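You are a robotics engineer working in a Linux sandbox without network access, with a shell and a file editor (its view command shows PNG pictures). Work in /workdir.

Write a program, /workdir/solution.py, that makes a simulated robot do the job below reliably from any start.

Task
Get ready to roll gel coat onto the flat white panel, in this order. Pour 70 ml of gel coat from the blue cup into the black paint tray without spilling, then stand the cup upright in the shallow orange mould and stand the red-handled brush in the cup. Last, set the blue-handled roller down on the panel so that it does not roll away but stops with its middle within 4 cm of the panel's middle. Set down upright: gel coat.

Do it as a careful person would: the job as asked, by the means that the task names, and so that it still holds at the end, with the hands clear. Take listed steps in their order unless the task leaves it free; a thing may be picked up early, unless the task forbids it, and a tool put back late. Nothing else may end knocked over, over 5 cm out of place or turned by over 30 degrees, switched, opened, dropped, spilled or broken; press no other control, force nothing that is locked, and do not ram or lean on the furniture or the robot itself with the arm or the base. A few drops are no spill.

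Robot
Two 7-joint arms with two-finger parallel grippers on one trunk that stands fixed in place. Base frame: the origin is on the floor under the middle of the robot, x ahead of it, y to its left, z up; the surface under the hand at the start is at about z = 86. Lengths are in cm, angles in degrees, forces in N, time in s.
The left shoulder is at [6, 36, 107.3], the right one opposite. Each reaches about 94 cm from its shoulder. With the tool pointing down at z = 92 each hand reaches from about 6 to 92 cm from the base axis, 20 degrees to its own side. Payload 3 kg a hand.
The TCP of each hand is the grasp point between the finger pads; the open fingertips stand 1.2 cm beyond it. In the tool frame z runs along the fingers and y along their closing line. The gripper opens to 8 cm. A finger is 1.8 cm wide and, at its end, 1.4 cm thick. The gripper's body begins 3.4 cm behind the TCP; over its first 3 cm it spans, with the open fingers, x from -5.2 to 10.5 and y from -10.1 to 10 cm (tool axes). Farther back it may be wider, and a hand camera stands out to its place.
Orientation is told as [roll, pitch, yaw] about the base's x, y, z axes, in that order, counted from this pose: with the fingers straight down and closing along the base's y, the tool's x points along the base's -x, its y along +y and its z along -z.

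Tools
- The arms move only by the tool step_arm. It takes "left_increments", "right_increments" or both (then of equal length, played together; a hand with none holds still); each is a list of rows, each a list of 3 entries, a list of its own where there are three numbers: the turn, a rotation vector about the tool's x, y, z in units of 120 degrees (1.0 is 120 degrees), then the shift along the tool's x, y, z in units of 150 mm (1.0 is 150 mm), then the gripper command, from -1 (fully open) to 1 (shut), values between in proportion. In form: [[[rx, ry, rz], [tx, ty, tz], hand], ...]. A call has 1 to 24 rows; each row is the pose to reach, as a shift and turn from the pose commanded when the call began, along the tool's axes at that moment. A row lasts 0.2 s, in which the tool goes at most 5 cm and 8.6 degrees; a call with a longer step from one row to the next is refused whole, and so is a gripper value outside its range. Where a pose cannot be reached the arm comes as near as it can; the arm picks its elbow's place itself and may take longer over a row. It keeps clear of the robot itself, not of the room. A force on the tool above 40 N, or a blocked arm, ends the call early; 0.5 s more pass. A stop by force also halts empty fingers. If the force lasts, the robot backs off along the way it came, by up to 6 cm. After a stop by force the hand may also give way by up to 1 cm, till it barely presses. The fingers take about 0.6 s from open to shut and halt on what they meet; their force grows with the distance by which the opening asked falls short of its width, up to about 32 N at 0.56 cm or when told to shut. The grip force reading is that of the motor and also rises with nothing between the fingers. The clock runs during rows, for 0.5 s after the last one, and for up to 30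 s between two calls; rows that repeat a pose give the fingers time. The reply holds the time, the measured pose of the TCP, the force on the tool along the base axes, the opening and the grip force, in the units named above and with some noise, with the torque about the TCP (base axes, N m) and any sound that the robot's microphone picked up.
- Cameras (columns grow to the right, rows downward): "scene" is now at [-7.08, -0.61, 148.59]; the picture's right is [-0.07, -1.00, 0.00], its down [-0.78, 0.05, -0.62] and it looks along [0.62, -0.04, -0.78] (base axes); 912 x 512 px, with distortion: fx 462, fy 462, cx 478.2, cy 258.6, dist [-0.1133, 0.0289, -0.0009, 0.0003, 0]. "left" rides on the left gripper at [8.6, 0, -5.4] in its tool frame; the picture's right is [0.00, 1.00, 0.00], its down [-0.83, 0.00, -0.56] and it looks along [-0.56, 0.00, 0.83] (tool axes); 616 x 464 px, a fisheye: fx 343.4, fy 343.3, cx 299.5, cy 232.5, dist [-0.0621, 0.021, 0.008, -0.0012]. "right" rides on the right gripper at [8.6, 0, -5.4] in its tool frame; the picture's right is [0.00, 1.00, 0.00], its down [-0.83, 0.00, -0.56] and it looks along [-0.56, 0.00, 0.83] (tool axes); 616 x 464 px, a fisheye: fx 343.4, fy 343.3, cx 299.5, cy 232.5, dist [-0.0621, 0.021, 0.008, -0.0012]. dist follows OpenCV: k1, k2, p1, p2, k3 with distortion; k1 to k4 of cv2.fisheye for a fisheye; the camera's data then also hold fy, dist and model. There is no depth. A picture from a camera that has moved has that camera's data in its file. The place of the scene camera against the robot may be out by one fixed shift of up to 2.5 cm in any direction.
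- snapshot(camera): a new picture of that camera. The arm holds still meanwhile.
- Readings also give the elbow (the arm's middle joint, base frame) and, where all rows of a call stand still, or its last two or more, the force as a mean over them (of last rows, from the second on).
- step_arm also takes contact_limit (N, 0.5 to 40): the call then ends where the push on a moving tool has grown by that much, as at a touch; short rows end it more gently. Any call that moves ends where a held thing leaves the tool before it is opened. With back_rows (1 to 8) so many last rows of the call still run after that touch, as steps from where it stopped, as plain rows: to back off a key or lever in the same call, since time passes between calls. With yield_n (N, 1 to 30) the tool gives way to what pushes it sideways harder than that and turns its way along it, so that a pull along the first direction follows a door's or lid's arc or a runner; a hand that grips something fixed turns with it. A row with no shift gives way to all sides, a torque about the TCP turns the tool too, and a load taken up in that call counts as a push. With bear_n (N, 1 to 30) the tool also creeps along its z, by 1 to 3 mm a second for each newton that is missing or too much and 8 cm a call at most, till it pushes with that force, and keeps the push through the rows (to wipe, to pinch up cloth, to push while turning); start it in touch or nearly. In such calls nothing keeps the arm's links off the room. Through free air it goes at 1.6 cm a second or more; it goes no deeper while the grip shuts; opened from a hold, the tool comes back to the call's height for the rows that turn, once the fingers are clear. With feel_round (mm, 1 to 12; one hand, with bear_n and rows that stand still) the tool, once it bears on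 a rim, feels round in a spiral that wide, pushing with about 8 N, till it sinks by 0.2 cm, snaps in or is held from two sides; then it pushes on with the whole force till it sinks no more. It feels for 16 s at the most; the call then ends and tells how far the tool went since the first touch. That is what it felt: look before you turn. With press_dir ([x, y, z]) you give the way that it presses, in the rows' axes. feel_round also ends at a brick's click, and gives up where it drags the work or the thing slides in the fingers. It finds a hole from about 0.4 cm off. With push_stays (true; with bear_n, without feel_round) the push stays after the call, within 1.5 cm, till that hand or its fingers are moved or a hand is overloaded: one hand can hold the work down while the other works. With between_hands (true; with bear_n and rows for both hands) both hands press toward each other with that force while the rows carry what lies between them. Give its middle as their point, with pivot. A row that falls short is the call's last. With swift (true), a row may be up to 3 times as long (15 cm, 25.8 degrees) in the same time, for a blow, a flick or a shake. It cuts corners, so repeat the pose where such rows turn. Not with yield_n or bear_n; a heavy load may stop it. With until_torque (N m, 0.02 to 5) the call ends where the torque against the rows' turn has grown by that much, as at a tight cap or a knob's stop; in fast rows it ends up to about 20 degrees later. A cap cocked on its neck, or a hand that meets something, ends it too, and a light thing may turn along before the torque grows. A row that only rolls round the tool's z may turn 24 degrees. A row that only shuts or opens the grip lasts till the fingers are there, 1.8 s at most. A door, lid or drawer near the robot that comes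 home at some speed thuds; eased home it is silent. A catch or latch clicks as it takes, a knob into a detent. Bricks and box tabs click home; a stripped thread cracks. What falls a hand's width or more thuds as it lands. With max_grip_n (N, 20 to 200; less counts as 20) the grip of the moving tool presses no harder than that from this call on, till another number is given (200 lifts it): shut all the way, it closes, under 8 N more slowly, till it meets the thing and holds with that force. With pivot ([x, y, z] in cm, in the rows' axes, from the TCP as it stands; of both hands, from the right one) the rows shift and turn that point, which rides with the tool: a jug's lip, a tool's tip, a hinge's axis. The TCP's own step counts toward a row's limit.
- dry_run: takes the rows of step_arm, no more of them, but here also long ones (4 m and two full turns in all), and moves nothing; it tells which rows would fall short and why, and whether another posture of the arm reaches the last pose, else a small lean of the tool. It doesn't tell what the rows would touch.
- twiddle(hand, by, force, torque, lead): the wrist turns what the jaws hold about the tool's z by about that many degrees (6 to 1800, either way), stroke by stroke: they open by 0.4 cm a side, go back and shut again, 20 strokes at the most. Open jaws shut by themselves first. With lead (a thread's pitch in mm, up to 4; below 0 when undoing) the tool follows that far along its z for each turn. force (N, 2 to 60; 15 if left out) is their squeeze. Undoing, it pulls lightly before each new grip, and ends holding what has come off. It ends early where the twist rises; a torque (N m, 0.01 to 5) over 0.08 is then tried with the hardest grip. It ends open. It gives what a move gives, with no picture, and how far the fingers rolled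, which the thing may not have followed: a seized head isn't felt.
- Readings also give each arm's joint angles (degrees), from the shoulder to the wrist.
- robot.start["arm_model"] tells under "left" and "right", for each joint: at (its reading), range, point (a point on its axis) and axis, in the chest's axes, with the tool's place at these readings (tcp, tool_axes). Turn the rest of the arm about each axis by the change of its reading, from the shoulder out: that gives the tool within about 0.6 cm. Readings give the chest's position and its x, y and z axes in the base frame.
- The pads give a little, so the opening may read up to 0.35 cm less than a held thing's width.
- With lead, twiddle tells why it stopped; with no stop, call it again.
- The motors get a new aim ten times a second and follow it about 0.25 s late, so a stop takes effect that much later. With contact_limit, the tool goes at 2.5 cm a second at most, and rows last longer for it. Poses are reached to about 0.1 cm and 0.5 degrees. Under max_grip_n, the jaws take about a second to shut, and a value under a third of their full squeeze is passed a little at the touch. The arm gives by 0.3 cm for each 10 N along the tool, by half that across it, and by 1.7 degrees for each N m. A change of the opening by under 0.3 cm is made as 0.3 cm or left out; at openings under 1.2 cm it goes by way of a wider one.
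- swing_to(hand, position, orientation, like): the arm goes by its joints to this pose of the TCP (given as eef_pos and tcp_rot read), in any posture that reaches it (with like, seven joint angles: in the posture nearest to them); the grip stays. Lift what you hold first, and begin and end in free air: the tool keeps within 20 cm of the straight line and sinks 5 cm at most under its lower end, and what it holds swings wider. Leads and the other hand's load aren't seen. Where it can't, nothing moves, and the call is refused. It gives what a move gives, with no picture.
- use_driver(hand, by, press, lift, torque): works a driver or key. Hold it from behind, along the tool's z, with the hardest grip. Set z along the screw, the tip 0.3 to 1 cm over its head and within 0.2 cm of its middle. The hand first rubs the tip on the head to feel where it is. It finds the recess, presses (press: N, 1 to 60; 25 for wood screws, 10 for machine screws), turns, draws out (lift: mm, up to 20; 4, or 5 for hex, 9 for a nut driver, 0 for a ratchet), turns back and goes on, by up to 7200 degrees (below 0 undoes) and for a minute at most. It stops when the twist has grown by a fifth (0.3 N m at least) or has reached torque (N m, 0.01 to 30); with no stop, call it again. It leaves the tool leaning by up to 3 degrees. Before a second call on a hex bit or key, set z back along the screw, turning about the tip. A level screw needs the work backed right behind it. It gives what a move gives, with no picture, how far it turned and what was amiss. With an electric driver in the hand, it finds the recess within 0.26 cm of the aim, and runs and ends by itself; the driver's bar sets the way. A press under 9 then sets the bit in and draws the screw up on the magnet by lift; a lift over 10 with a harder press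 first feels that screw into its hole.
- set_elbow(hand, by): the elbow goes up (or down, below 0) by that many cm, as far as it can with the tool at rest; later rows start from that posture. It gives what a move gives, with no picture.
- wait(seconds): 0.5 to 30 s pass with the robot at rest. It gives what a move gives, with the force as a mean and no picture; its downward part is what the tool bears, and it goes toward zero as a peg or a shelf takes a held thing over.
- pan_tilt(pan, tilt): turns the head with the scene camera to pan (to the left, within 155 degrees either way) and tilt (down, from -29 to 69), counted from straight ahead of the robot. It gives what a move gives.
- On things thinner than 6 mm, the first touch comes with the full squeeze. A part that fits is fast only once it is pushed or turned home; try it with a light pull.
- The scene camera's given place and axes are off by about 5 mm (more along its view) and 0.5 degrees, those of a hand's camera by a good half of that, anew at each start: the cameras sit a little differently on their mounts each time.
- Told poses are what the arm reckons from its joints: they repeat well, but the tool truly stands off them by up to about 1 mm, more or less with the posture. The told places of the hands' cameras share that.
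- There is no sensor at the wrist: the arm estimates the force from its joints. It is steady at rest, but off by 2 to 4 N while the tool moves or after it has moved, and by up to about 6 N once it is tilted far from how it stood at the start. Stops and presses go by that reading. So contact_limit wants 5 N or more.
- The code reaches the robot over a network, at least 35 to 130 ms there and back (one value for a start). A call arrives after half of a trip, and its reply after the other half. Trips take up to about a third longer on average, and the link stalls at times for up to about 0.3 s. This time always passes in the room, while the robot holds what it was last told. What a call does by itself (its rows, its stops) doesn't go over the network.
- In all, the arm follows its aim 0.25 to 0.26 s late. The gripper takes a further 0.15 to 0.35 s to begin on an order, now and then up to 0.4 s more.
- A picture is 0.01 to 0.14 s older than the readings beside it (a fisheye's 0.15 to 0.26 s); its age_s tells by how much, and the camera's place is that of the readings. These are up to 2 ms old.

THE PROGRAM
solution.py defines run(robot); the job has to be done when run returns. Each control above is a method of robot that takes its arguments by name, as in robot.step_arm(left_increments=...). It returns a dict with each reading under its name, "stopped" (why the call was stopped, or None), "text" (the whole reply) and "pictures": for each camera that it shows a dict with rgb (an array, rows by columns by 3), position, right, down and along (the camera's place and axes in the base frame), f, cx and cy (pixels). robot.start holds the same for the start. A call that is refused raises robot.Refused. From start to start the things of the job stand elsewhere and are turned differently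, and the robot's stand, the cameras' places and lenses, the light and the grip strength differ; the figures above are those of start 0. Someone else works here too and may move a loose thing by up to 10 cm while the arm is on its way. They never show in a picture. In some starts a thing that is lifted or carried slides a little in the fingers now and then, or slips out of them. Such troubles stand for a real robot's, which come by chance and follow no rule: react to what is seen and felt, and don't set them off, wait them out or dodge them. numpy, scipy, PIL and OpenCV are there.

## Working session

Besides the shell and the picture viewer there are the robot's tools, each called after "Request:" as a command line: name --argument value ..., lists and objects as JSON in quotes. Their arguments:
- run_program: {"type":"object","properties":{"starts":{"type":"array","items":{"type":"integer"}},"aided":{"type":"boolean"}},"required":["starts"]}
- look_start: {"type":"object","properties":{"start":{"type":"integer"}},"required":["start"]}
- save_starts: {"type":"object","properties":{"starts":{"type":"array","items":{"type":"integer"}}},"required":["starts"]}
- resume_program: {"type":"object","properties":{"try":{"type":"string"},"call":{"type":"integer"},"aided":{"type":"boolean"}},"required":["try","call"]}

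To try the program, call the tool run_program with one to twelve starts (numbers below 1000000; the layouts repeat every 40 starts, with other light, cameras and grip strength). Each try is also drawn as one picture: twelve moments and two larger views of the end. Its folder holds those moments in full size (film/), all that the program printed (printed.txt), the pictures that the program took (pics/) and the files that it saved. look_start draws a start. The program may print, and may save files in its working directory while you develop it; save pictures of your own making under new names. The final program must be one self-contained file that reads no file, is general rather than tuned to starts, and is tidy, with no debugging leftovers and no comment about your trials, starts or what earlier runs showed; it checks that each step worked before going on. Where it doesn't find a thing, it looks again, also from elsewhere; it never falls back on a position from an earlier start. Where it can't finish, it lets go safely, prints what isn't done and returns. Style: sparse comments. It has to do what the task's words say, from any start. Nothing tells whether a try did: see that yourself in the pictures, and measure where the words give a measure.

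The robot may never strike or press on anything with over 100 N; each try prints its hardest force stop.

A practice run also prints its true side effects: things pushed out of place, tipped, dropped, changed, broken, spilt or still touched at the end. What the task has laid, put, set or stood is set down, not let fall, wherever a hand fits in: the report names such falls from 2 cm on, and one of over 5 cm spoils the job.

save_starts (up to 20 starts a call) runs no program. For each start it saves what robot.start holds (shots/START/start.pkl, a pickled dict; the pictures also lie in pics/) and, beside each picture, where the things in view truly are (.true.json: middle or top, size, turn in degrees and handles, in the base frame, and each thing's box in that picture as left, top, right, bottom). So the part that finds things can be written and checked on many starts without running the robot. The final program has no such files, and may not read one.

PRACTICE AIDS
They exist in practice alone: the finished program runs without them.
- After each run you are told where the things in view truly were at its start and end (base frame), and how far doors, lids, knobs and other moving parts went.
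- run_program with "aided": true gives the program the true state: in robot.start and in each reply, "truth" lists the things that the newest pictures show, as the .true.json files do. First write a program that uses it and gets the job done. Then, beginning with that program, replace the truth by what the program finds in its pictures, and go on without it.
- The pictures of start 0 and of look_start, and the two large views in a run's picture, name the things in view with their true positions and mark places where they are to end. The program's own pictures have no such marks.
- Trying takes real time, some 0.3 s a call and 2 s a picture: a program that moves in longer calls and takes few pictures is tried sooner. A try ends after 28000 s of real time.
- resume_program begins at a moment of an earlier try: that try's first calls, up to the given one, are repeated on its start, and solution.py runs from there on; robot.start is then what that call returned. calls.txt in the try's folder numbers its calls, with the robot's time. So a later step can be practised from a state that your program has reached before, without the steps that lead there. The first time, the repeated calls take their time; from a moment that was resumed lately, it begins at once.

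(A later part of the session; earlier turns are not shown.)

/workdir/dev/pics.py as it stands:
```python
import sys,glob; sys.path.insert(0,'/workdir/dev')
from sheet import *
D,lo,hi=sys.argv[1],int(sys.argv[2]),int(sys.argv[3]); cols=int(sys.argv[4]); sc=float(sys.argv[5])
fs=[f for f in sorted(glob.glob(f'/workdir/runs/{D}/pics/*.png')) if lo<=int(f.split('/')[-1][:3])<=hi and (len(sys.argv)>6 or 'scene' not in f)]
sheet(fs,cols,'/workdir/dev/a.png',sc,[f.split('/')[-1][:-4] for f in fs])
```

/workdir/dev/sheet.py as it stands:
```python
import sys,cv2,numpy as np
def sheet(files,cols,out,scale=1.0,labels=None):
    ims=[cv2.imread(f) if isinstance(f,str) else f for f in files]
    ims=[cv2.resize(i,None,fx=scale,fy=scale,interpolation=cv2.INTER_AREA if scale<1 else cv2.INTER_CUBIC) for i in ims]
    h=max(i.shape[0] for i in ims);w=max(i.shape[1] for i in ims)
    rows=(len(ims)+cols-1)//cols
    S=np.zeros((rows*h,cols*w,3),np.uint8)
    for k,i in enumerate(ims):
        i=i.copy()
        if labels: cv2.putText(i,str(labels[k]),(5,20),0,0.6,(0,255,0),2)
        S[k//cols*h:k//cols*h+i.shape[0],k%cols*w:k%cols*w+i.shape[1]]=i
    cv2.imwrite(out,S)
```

View /workdir/dev/a.png

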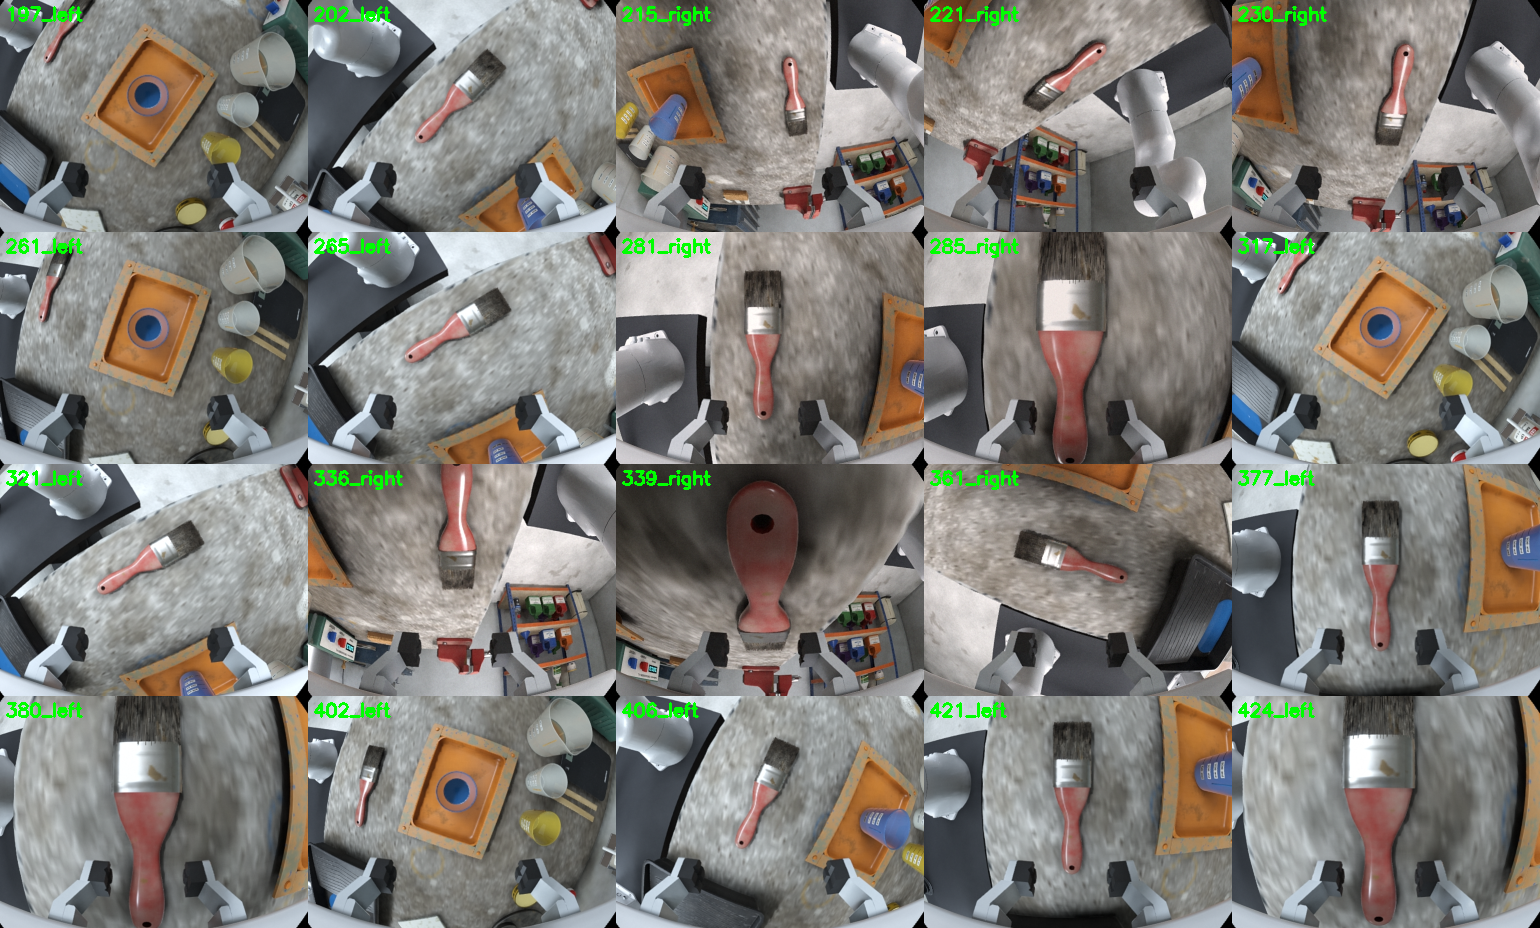

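Request:
run_program --starts '[30,31,32,33,34]'

```text
start 30: the program ran to its end; ended at 444 s after 285 calls; force stops 0; side effects: none; picture: runs/035_start30/film.png
truly, at the start (base frame, cm): gel coat cup middle [47.8, 13.7, 91.0], turned -148.0 degrees; paint tray middle [37.2, -9.9, 89.2], turned -4.0 degrees; mould top [61.5, 35.0, 86.6], turned -90.0 degrees; laminating brush middle [35.6, 30.0, 86.8], turned 132.0 degrees; resin roller middle [54.1, -39.7, 87.2], turned -157.0 degrees; fibreglass panel middle [70.7, -2.1, 86.6], turned -159.0 degrees; hatch mould middle [61.5, 35.0, 87.3], turned -90.0 degrees; fume fan vanes middle [93.5, -2.1, 112.5], turned to 0.0 degrees (shut 0.0, open 180.0)
truly, at the end (base frame, cm): gel coat cup middle [61.7, 34.8, 91.6], turned -118.0 degrees; paint tray middle [37.2, -9.9, 89.2], turned -4.0 degrees; mould top [61.5, 35.0, 86.6], turned -90.0 degrees; laminating brush middle [61.8, 34.8, 98.0], turned -61.0 degrees; resin roller middle [69.2, -0.5, 88.4], turned -34.0 degrees; fibreglass panel middle [70.7, -2.1, 86.6], turned -159.0 degrees; front carton flap middle [42.0, -90.3, 97.9], turned to 214.2 degrees (shut 0.0, open 190.0); left carton flap middle [64.1, -65.0, 99.0], turned to 200.2 degrees (shut 0.0, open 190.0); rubber mallet middle [38.0, -79.7, 88.6], turned -94.0 degrees
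truly, parts that move: fume fan vanes turns from 0 (shut) to 180 (open) degrees: 0 at the start, 0 to 0 on the way, 0 at the end; vice jaw slides from 0 (shut) to 80 (open) mm: 0 at the start, 0 to 0 on the way, 0 at the end; left carton flap turns from 0 (shut) to 190 (open) degrees: 200.2 at the start, 200.2 to 200.2 on the way, 200.2 at the end; roller drum turns from 0 (shut) to 360 (open) degrees: 0.9 at the start, -2.4 to 0.9 on the way, -2.4 at the end; front carton flap turns from 0 (shut) to 190 (open) degrees: 214.2 at the start, 214.2 to 214.2 on the way, 214.2 at the end; vent cock turns from 0 (shut) to 90 (open) degrees: 0 at the start, 0 to 0 on the way, 0 at the end; catalyst pump slides from 0 (shut) to 13 (open) mm: -0 at the start, -0 to -0 on the way, -0 at the end; resin scale tare button slides from 0 (shut) to 2 (open) mm: -0 at the start, -0 to -0 on the way, -0 at the end
Poured 71 ml.
All done.

start 31: the program ran to its end; ended at 631 s after 369 calls; force stops 0; side effects: none; picture: runs/035_start31/film.png
truly, at the start (base frame, cm): gel coat cup middle [53.6, 8.8, 91.0], turned 22.0 degrees; paint tray middle [43.0, -19.0, 89.2], turned 174.0 degrees; mould top [57.8, 47.3, 86.6], turned 60.0 degrees; laminating brush middle [38.9, 23.9, 86.8], turned 169.0 degrees; resin roller middle [42.8, -45.7, 87.2], turned -3.0 degrees; fibreglass panel middle [73.6, -1.3, 86.6], turned -173.0 degrees; fume fan vanes middle [98.4, -7.1, 112.5], turned to 0.0 degrees (shut 0.0, open 180.0); hatch mould middle [57.8, 47.3, 87.3], turned 60.0 degrees
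truly, at the end (base frame, cm): gel coat cup middle [57.9, 47.5, 91.6], turned 55.0 degrees; paint tray middle [43.0, -19.0, 89.2], turned 174.0 degrees; mould top [57.8, 47.3, 86.6], turned 60.0 degrees; laminating brush middle [57.9, 47.4, 98.0], turned -77.0 degrees; resin roller middle [72.3, -2.6, 88.4], turned 62.0 degrees; fibreglass panel middle [73.6, -1.3, 86.6], turned -173.0 degrees; front carton flap middle [47.0, -95.3, 97.9], turned to 214.2 degrees (shut 0.0, open 190.0)
truly, parts that move: fume fan vanes turns from 0 (shut) to 180 (open) degrees: 0 at the start, 0 to 0 on the way, 0 at the end; vice jaw slides from 0 (shut) to 80 (open) mm: 0 at the start, 0 to 0 on the way, 0 at the end; vice screw bar turns from 0 (shut) to 200 (open) degrees: 0 at the start, 0 to 0 on the way, 0 at the end; left carton flap turns from 0 (shut) to 190 (open) degrees: 200.2 at the start, 200.2 to 200.2 on the way, 200.2 at the end; roller drum turns from 0 (shut) to 360 (open) degrees: 1.3 at the start, 1.3 to 48.9 on the way, 48.9 at the end; front carton flap turns from 0 (shut) to 190 (open) degrees: 214.2 at the start, 214.2 to 214.2 on the way, 214.2 at the end; vent cock turns from 0 (shut) to 90 (open) degrees: 0 at the start, 0 to 0 on the way, 0 at the end; pump switch turns from 0 (shut) to 90 (open) degrees: 0 at the start, 0 to 0 on the way, 0 at the end
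Poured 70 ml.
All done.

start 32: the program ran to its end; ended at 469 s after 276 calls; force stops 0; side effects: none; picture: runs/035_start32/film.png
truly, at the start (base frame, cm): gel coat cup middle [34.9, 10.1, 91.0], turned -174.0 degrees; paint tray middle [38.1, -14.6, 89.2], turned 166.0 degrees; mould top [60.0, 18.1, 86.6], turned -176.0 degrees; laminating brush middle [34.8, 29.7, 86.8], turned 55.0 degrees; resin roller middle [54.9, -47.4, 87.2], turned 83.0 degrees; fibreglass panel middle [69.9, -20.9, 86.6], turned 14.0 degrees; roller drum middle [56.9, -35.3, 87.2], turned to 0.9 degrees (shut 0.0, open 360.0); hatch mould middle [60.0, 18.1, 87.3], turned -176.0 degrees; fume fan vanes middle [93.5, -7.1, 112.5], turned to 0.0 degrees (shut 0.0, open 180.0)
truly, at the end (base frame, cm): gel coat cup middle [60.2, 18.3, 91.6], turned -170.0 degrees; paint tray middle [38.1, -14.6, 89.2], turned 166.0 degrees; mould top [60.0, 18.1, 86.6], turned -176.0 degrees; laminating brush middle [60.1, 18.5, 98.0], turned 90.0 degrees; resin roller middle [68.8, -22.4, 88.4], turned 69.0 degrees; fibreglass panel middle [69.9, -20.9, 86.6], turned 14.0 degrees; front carton flap middle [42.0, -95.3, 97.9], turned to 214.2 degrees (shut 0.0, open 190.0); left carton flap middle [64.1, -70.0, 99.0], turned to 200.2 degrees (shut 0.0, open 190.0); rubber mallet middle [38.0, -84.7, 88.6], turned -94.0 degrees
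truly, parts that move: roller drum turns from 0 (shut) to 360 (open) degrees: 0.9 at the start, 0.4 to 2.6 on the way, 2.6 at the end; fume fan vanes turns from 0 (shut) to 180 (open) degrees: 0 at the start, 0 to 0 on the way, 0 at the end; front carton flap turns from 0 (shut) to 190 (open) degrees: 214.2 at the start, 214.2 to 214.2 on the way, 214.2 at the end; left carton flap turns from 0 (shut) to 190 (open) degrees: 200.2 at the start, 200.2 to 200.2 on the way, 200.2 at the end; vent cock turns from 0 (shut) to 90 (open) degrees: 0 at the start, 0 to 0 on the way, 0 at the end; pump switch turns from 0 (shut) to 90 (open) degrees: 0 at the start, 0 to 0 on the way, 0 at the end; catalyst pump slides from 0 (shut) to 13 (open) mm: -0 at the start, -0 to -0 on the way, -0 at the end; fume fan speed dial turns from 0 (shut) to 120 (open) degrees: 0 at the start, 0 to 0 on the way, 0 at the end
Poured 70 ml.
All done.

start 33: the program ran to its end; ended at 406 s after 246 calls; force stops 0; side effects: none; picture: runs/035_start33/film.png
truly, at the start (base frame, cm): gel coat cup middle [49.5, 22.2, 91.0], turned -88.0 degrees; paint tray middle [48.8, -18.3, 89.2], turned -78.0 degrees; mould top [66.5, 30.0, 86.6], turned -90.0 degrees; laminating brush middle [35.6, 28.5, 86.8], turned 128.0 degrees; resin roller middle [58.3, -58.0, 87.2], turned -95.0 degrees; fibreglass panel middle [76.5, -14.1, 86.6], turned 2.0 degrees; hatch mould middle [66.5, 30.0, 87.3], turned -90.0 degrees
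truly, at the end (base frame, cm): gel coat cup middle [66.5, 29.8, 91.6], turned -74.0 degrees; paint tray middle [48.8, -18.3, 89.2], turned -78.0 degrees; mould top [66.5, 30.0, 86.6], turned -90.0 degrees; laminating brush middle [66.6, 29.7, 98.0], turned -66.0 degrees; resin roller middle [76.0, -12.8, 88.4], turned -53.0 degrees; fibreglass panel middle [76.5, -14.1, 86.6], turned 2.0 degrees; vice jaw middle [30.0, 87.0, 93.0], slid to 0.0 (shut 0.0, open 8.0); front carton flap middle [47.0, -95.3, 97.9], turned to 214.2 degrees (shut 0.0, open 190.0)
truly, parts that move: vice jaw slides from 0 (shut) to 80 (open) mm: 0 at the start, 0 to 0 on the way, 0 at the end; left carton flap turns from 0 (shut) to 190 (open) degrees: 200.2 at the start, 200.2 to 200.2 on the way, 200.2 at the end; roller drum turns from 0 (shut) to 360 (open) degrees: 0.9 at the start, 0.7 to 15 on the way, 12.8 at the end; vent cock turns from 0 (shut) to 90 (open) degrees: 0 at the start, 0 to 0 on the way, 0 at the end; catalyst pump slides from 0 (shut) to 13 (open) mm: -0 at the start, -0 to -0 on the way, -0 at the end; front carton flap turns from 0 (shut) to 190 (open) degrees: 214.2 at the start, 214.2 to 214.2 on the way, 214.2 at the end; resin scale tare button slides from 0 (shut) to 2 (open) mm: -0 at the start, -0 to -0 on the way, -0 at the end; fume fan vanes turns from 0 (shut) to 180 (open) degrees: 0 at the start, 0 to 0 on the way, 0 at the end
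Poured 68 ml.
All done.

start 34: the program ran to its end; ended at 421 s after 267 calls; force stops 0; side effects: cup tipped; cup was dropped, not set down; picture: runs/035_start34/film.png
truly, at the start (base frame, cm): gel coat cup middle [46.2, 7.1, 91.0], turned -29.0 degrees; paint tray middle [47.3, -19.0, 89.2], turned -11.0 degrees; mould top [66.5, 25.0, 86.6], turned -90.0 degrees; laminating brush middle [34.0, 32.4, 86.8], turned -118.0 degrees; resin roller middle [51.2, -58.3, 87.2], turned -27.0 degrees; fibreglass panel middle [77.0, -23.0, 86.6], turned 0.0 degrees; hatch mould middle [66.5, 25.0, 87.3], turned -90.0 degrees; fume fan vanes middle [98.4, -12.1, 112.5], turned to 0.0 degrees (shut 0.0, open 180.0)
truly, at the end (base frame, cm): gel coat cup middle [42.1, -11.7, 89.7], turned -15.0 degrees; paint tray middle [47.3, -19.0, 89.2], turned -11.0 degrees; mould top [66.5, 25.0, 86.6], turned -90.0 degrees; laminating brush middle [34.0, 32.4, 86.8], turned -118.0 degrees; resin roller middle [51.2, -58.3, 87.2], turned -27.0 degrees; fibreglass panel middle [77.0, -23.0, 86.6], turned 0.0 degrees; vice jaw middle [30.0, 82.0, 93.0], slid to 0.0 (shut 0.0, open 8.0)
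truly, parts that move: fume fan vanes turns from 0 (shut) to 180 (open) degrees: 0 at the start, 0 to 0 on the way, 0 at the end; vent cock turns from 0 (shut) to 90 (open) degrees: 0 at the start, 0 to 0 on the way, 0 at the end; vice jaw slides from 0 (shut) to 80 (open) mm: 0 at the start, 0 to 0 on the way, 0 at the end; left carton flap turns from 0 (shut) to 190 (open) degrees: 200.2 at the start, 200.2 to 200.2 on the way, 200.2 at the end; roller drum turns from 0 (shut) to 360 (open) degrees: 0.9 at the start, 0.9 to 0.9 on the way, 0.9 at the end; pump switch turns from 0 (shut) to 90 (open) degrees: 0 at the start, 0 to 0 on the way, 0 at the end; catalyst pump slides from 0 (shut) to 13 (open) mm: -0 at the start, -0 to -0 on the way, -0 at the end; resin scale tare button slides from 0 (shut) to 2 (open) mm: -0 at the start, -0 to -0 on the way, -0 at the end
Not done: pour the gel coat; stand the cup in the mould; stand the brush in the cup; lay the roller on the panel (the cup was not found).
```

View /workdir/runs/035_start34/film.png

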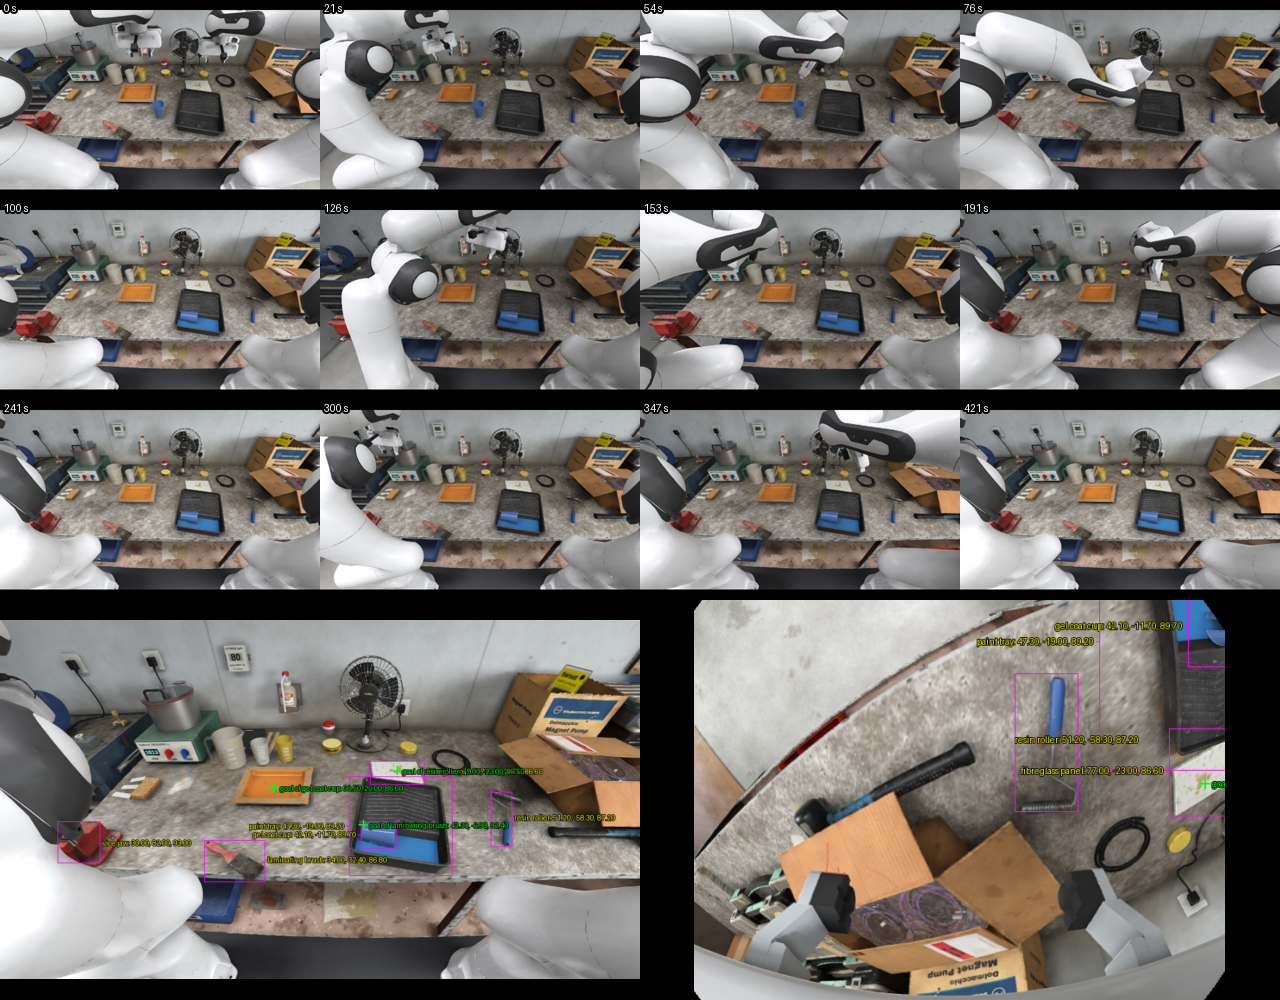

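```bash
cd /workdir; python dev/pics.py 035_start34 45 140 5 0.5; sed -n 40,125p runs/035_start34/calls.txt | awk '{printf "%s:%s@%s ",$1,$4,$2}'
```

```text
40:step_arm@57.8 41:dry_run@58.0 42:step_arm@60.0 43:wait@61.3 44:snapshot@61.4 45:step_arm@62.9 46:wait@64.0 47:snapshot@64.2 48:step_arm@65.1 49:step_arm@67.5 50:wait@68.7 51:snapshot@68.8 52:step_arm@71.4 53:step_arm@74.2 54:wait@76.3 55:snapshot@76.4 56:dry_run@77.5 57:step_arm@80.3 58:wait@81.9 59:step_arm@84.1 60:step_arm@85.0 61:step_arm@87.6 62:dry_run@87.7 63:step_arm@90.7 64:step_arm@93.8 65:swing_to@95.6 66:step_arm@98.6 67:wait@100.2 68:step_arm@102.1 69:dry_run@102.3 70:step_arm@105.7 71:step_arm@109.7 72:wait@110.8 73:snapshot@111.0 74:dry_run@111.4 75:step_arm@114.6 76:swing_to@116.4 77:wait@117.6 78:snapshot@117.7 79:dry_run@118.2 80:step_arm@120.9 81:wait@122.0 82:snapshot@122.2 83:dry_run@122.5 84:step_arm@125.7 85:wait@126.9 86:snapshot@127.0 87:dry_run@127.3 88:step_arm@130.2 89:swing_to@132.1 90:step_arm@134.8 91:swing_to@136.5 92:pan_tilt@137.7 93:snapshot@137.8 94:pan_tilt@139.1 95:pan_tilt@140.7 96:snapshot@140.8 97:pan_tilt@142.4 98:pan_tilt@144.0 99:snapshot@144.2 100:pan_tilt@145.8 101:dry_run@146.1 102:step_arm@149.7 103:step_arm@153.2 104:swing_to@155.1 105:wait@156.2 106:snapshot@156.4 107:dry_run@156.8 108:step_arm@160.8 109:wait@162.0 110:snapshot@162.1 111:dry_run@162.4 112:step_arm@165.2 113:step_arm@168.1 114:swing_to@169.4 115:swing_to@170.8 116:dry_run@171.1 117:step_arm@174.0 118:step_arm@177.4 119:swing_to@179.8 120:wait@181.0 121:snapshot@181.1 122:dry_run@181.4 123:step_arm@184.0 124:step_arm@186.6 125:wait@187.8 
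```

View /workdir/dev/a.png

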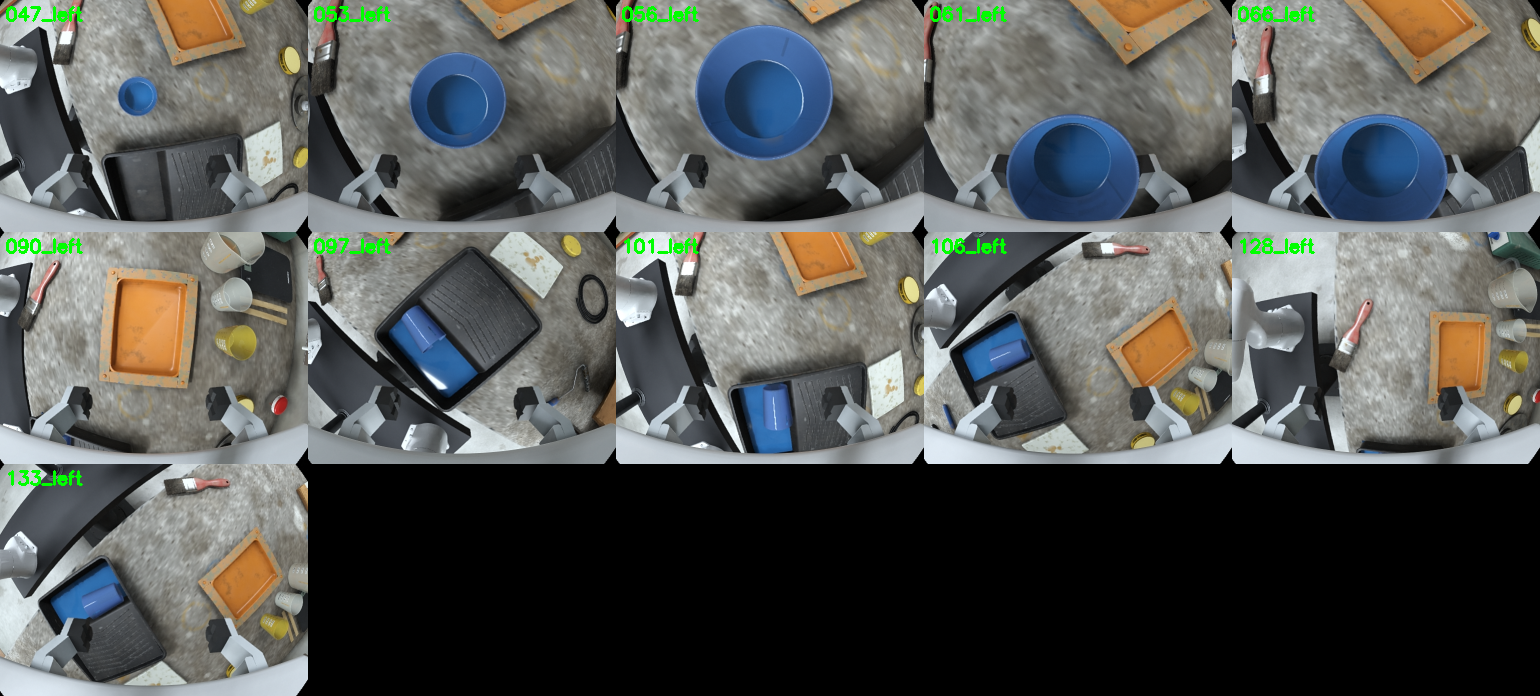

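```bash
cd /workdir; cat dev/tail.py | head -130; grep -l "slipped\|slid in" runs/*/log.txt | tr '\n' ' '
```

```text
# ---------------- dev only ----------------
import pickle as _pk, traceback as _tb, inspect as _insp, time as _time
np.set_printoptions(suppress=True, linewidth=220, precision=2)
_LOGF = None
_NAMES = {'gel coat cup': 'cup', 'paint tray': 'tray', 'hatch mould': 'mould', 'laminating brush': 'brush', 'resin roller': 'roller', 'fibreglass panel': 'panel'}
_TRUTH = {}
_CLOCK = [0, 0]


def LOG(*a):
    global _LOGF
    if _LOGF is None:
        _LOGF = open('log.txt', 'w')
    print(f'[{_CLOCK[0]:6.1f} #{_CLOCK[1]}]', *a, file=_LOGF, flush=True)


def _where():
    names = [f.function for f in _insp.stack(0)[2:]]
    return [n for n in names if n not in ('_wrapped', 'call', '<module>', 'run', '_run0', 'work', '<listcomp>', '<genexpr>', '<lambda>', '_run_code', '_run_module_as_main')]


def _tpose(name):
    t = _TRUTH.get('cup' if name == 'cup in mould' else name)
    return t and {k: t.get(k) for k in ('centre', 'yaw', 'tilt')}


class _Proxy:
    def __init__(s, robot):
        s._r, s.start, s.Refused, s._n, s._state = robot, robot.start, robot.Refused, 0, robot.start
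        s._truth(robot.start)

    def _truth(s, r):
        for t in r.get('truth', []) or []:
            if t['name'] in _NAMES:
                _TRUTH[_NAMES[t['name']]] = t

    def __getattr__(s, name):
        def call(**kw):
            w = _where()
            try:
                r = getattr(s._r, name)(**kw)
            except s.Refused as e:
                LOG('REFUSED', name, w[:4], e)
                raise
            _CLOCK[1] += 1
            s._truth(r)
            if name == 'snapshot':
                s._n += 1
                tag = '-'.join([x for x in w if x not in ('look', 'head_picture', 'snapshot')][:2][::-1])
                d = dict(r)
                d['state'] = {k: v for k, v in s._state.items() if k not in ('pictures', 'truth')}
                _pk.dump(d, open(f'{s._n:02d}_{tag}.pkl', 'wb'))
                LOG('snap', s._n, kw['camera'], tag)
            elif name == 'dry_run':
                bad = [k for k in r if 'fall short' in k]
                if bad:
                    LOG('dry_run short', w[:4], r['text'][:400].replace('\n', ' | '))
            else:
                s._state = r
                _CLOCK[0] = float(r['clock'])
                side = 'left' if 'left_increments' in kw or kw.get('hand') == 'left' else 'right' if 'right_increments' in kw or kw.get('hand') == 'right' else None
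                if side:
                    n = len(kw.get(side + '_increments', []))
                    LOG('  ', name, side[0], n, '<'.join(w[:4]), np.array(r[side + '_eef_pos']), np.array(r[side + '_joint angles']).round().astype(int), 'F', np.array(r[side + '_contact_force']), 'w', r[side + '_gripper_width'], r['stopped'] or '', *[f'{k}={v}' for k, v in r.items() if 'sound' in k or 'heard' in k])
            return r
        return call


def _trace(owner, name, show):
    fn = getattr(owner, name) if not isinstance(owner, dict) else owner[name]

    def _wrapped(*a, **k):
        t0 = _time.process_time()
        try:
            out = fn(*a, **k)
        except Exception as e:
            LOG('!!', name, type(e).__name__, e)
            raise
        try:
            LOG(name, *show(out, *a, **k), f'({_time.process_time() - t0:.1f}s)')
        except Exception as e:
            LOG(name, 'log failed', repr(e))
        return out
    _wrapped.__name__ = name
    if isinstance(owner, dict):
        owner[name] = _wrapped
    else:
        setattr(owner, name, _wrapped)


_G = globals()
_trace(_G, 'camera_mount', lambda o, *a: [o])
_trace(_G, 'search', lambda o, p, name, *a: [name, [(round(float(s), 2), *np.round(q[[0, 1, 3]], 1).tolist()) for s, q in o[:3]]])
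_trace(_G, 'held_brush', lambda o, p, m, ax: [None] if o is None else [o[0] - m, 'pitch', between(o[1], ax), 'mid', o[0], 'dir', o[1][:, 0], _tpose('brush')])
_trace(_G, 'brush_in_cup', lambda o, *a: [o])
_trace(Cell, 'spot', lambda o, s, p, name, *a: [name, o, _tpose(name)])
_trace(Cell, 'follow', lambda o, s, name, *a, **k: [name, o, s.things[name], _tpose(name)])
_trace(Cell, 'survey', lambda o, s, *a: [s.things])
_trace(Cell, 'note_cartons', lambda o, s, *a: [len(s.cartons), np.array(s.cartons[:2])[..., :2].tolist() if s.cartons else ''])
_trace(Job, 'gauge', lambda o, s, arm, *a: ['ml %.1f' % o.amount, 'sure', o.sure, o.support, 'axis', o.axis, 'tilt %.1f' % np.degrees(np.arccos(o.axis[2])), 'guess %.1f' % np.degrees(np.arccos(min(1, o.guess[2]))), 'slid', o.slid, 'rim', o.rim, _tpose('cup')])
_trace(Job, 'read_level', lambda o, *a: [o])
_trace(Arm, 'go', lambda o, s, paths, costs, *a, **k: [s.side, 'k', o, 'cost %.2f' % costs[o], 'best %.2f' % np.min(costs), 'n', int(np.isfinite(costs).sum()), '/', len(costs), 'tool', tool_angles(s.R)])
for _n in ('pour', 'stand_cup', 'stand_brush', 'lay_roller', 'put_back', 'pick'):
    _trace(Job, _n, lambda o, *a: ['=====', o])
if hasattr(Job, 'tip'):
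    _trace(Job, 'tip', lambda o, s, arm, spot, az, *a: ['TIP', a, o])
_run0 = run


def run(robot):
    try:
        _run0(_Proxy(robot))
    except Exception:
        LOG(_tb.format_exc())
        raise
runs/027_start42/log.txt runs/029_start42/log.txt runs/031_start82/log.txt runs/033_start122/log.txt 
```

```bash
cd /workdir; for f in runs/*/log.txt; do grep -B1 -H "slipped out" $f | grep -v "^--" | cut -c1-260; done | head -90
```

```text
runs/027_start42/log.txt-[  78.4 #58]    step_arm l 14 play<go<over_tray<pour [ 32.9   20.69 104.64] [ 45 -18  -9 140 -10  93 -10] F [-0.2 -2.1  1.5] w 0.0 stopped in row 1 (left hand): the held thing left the tool; the commanded pose is now the measured one
runs/027_start42/log.txt:[  78.4 #58] !! go Trouble the cup slipped out
runs/027_start42/log.txt:[  78.4 #58] !! pour Trouble the cup slipped out
runs/027_start42/log.txt-[ 160.8 #113]    step_arm l 14 play<go<over_tray<pour [ 40.1   13.58 104.75] [ 27  -2  13 123 -13  92 -20] F [-0.8 -3.   1. ] w 4.86 stopped in row 7 (left hand): the held thing left the tool; the commanded pose is now the measured one
runs/027_start42/log.txt:[ 160.8 #113] !! go Trouble the cup slipped out
runs/027_start42/log.txt:[ 160.8 #113] !! pour Trouble the cup slipped out
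runs/027_start42/log.txt-[ 383.2 #232]    step_arm l 12 play<move<read_level<pour [ 45.82  -7.08 104.8 ] [ 50  14  -1 102  -6  74 -10] F [ 0.7 -1.1  1.1] w 6.45 stopped in row 12 (left hand): the held thing left the tool; the commanded pose is now the measured
runs/027_start42/log.txt:[ 383.2 #232] !! read_level Trouble the cup slipped out
runs/027_start42/log.txt:[ 383.2 #232] !! pour Trouble the cup slipped out
runs/029_start42/log.txt:[ 228.7 #1] !! gauge Trouble the cup slipped out
runs/033_start122/log.txt-[ 402.2 #246]    step_arm r 5 play<move<pick<pick_handle [ 53.57 -46.08  92.04] [ -1   4 -14 139  25  40  72] F [-0.5  1.2 -1.8] w 0.0 stopped in row 5 (right hand): the held thing left the tool; the commanded pose is now the measured
runs/033_start122/log.txt:[ 402.2 #246] !! pick Trouble the roller slipped out
runs/033_start122/log.txt:[ 402.2 #246] !! lay_roller Trouble the roller slipped out
```

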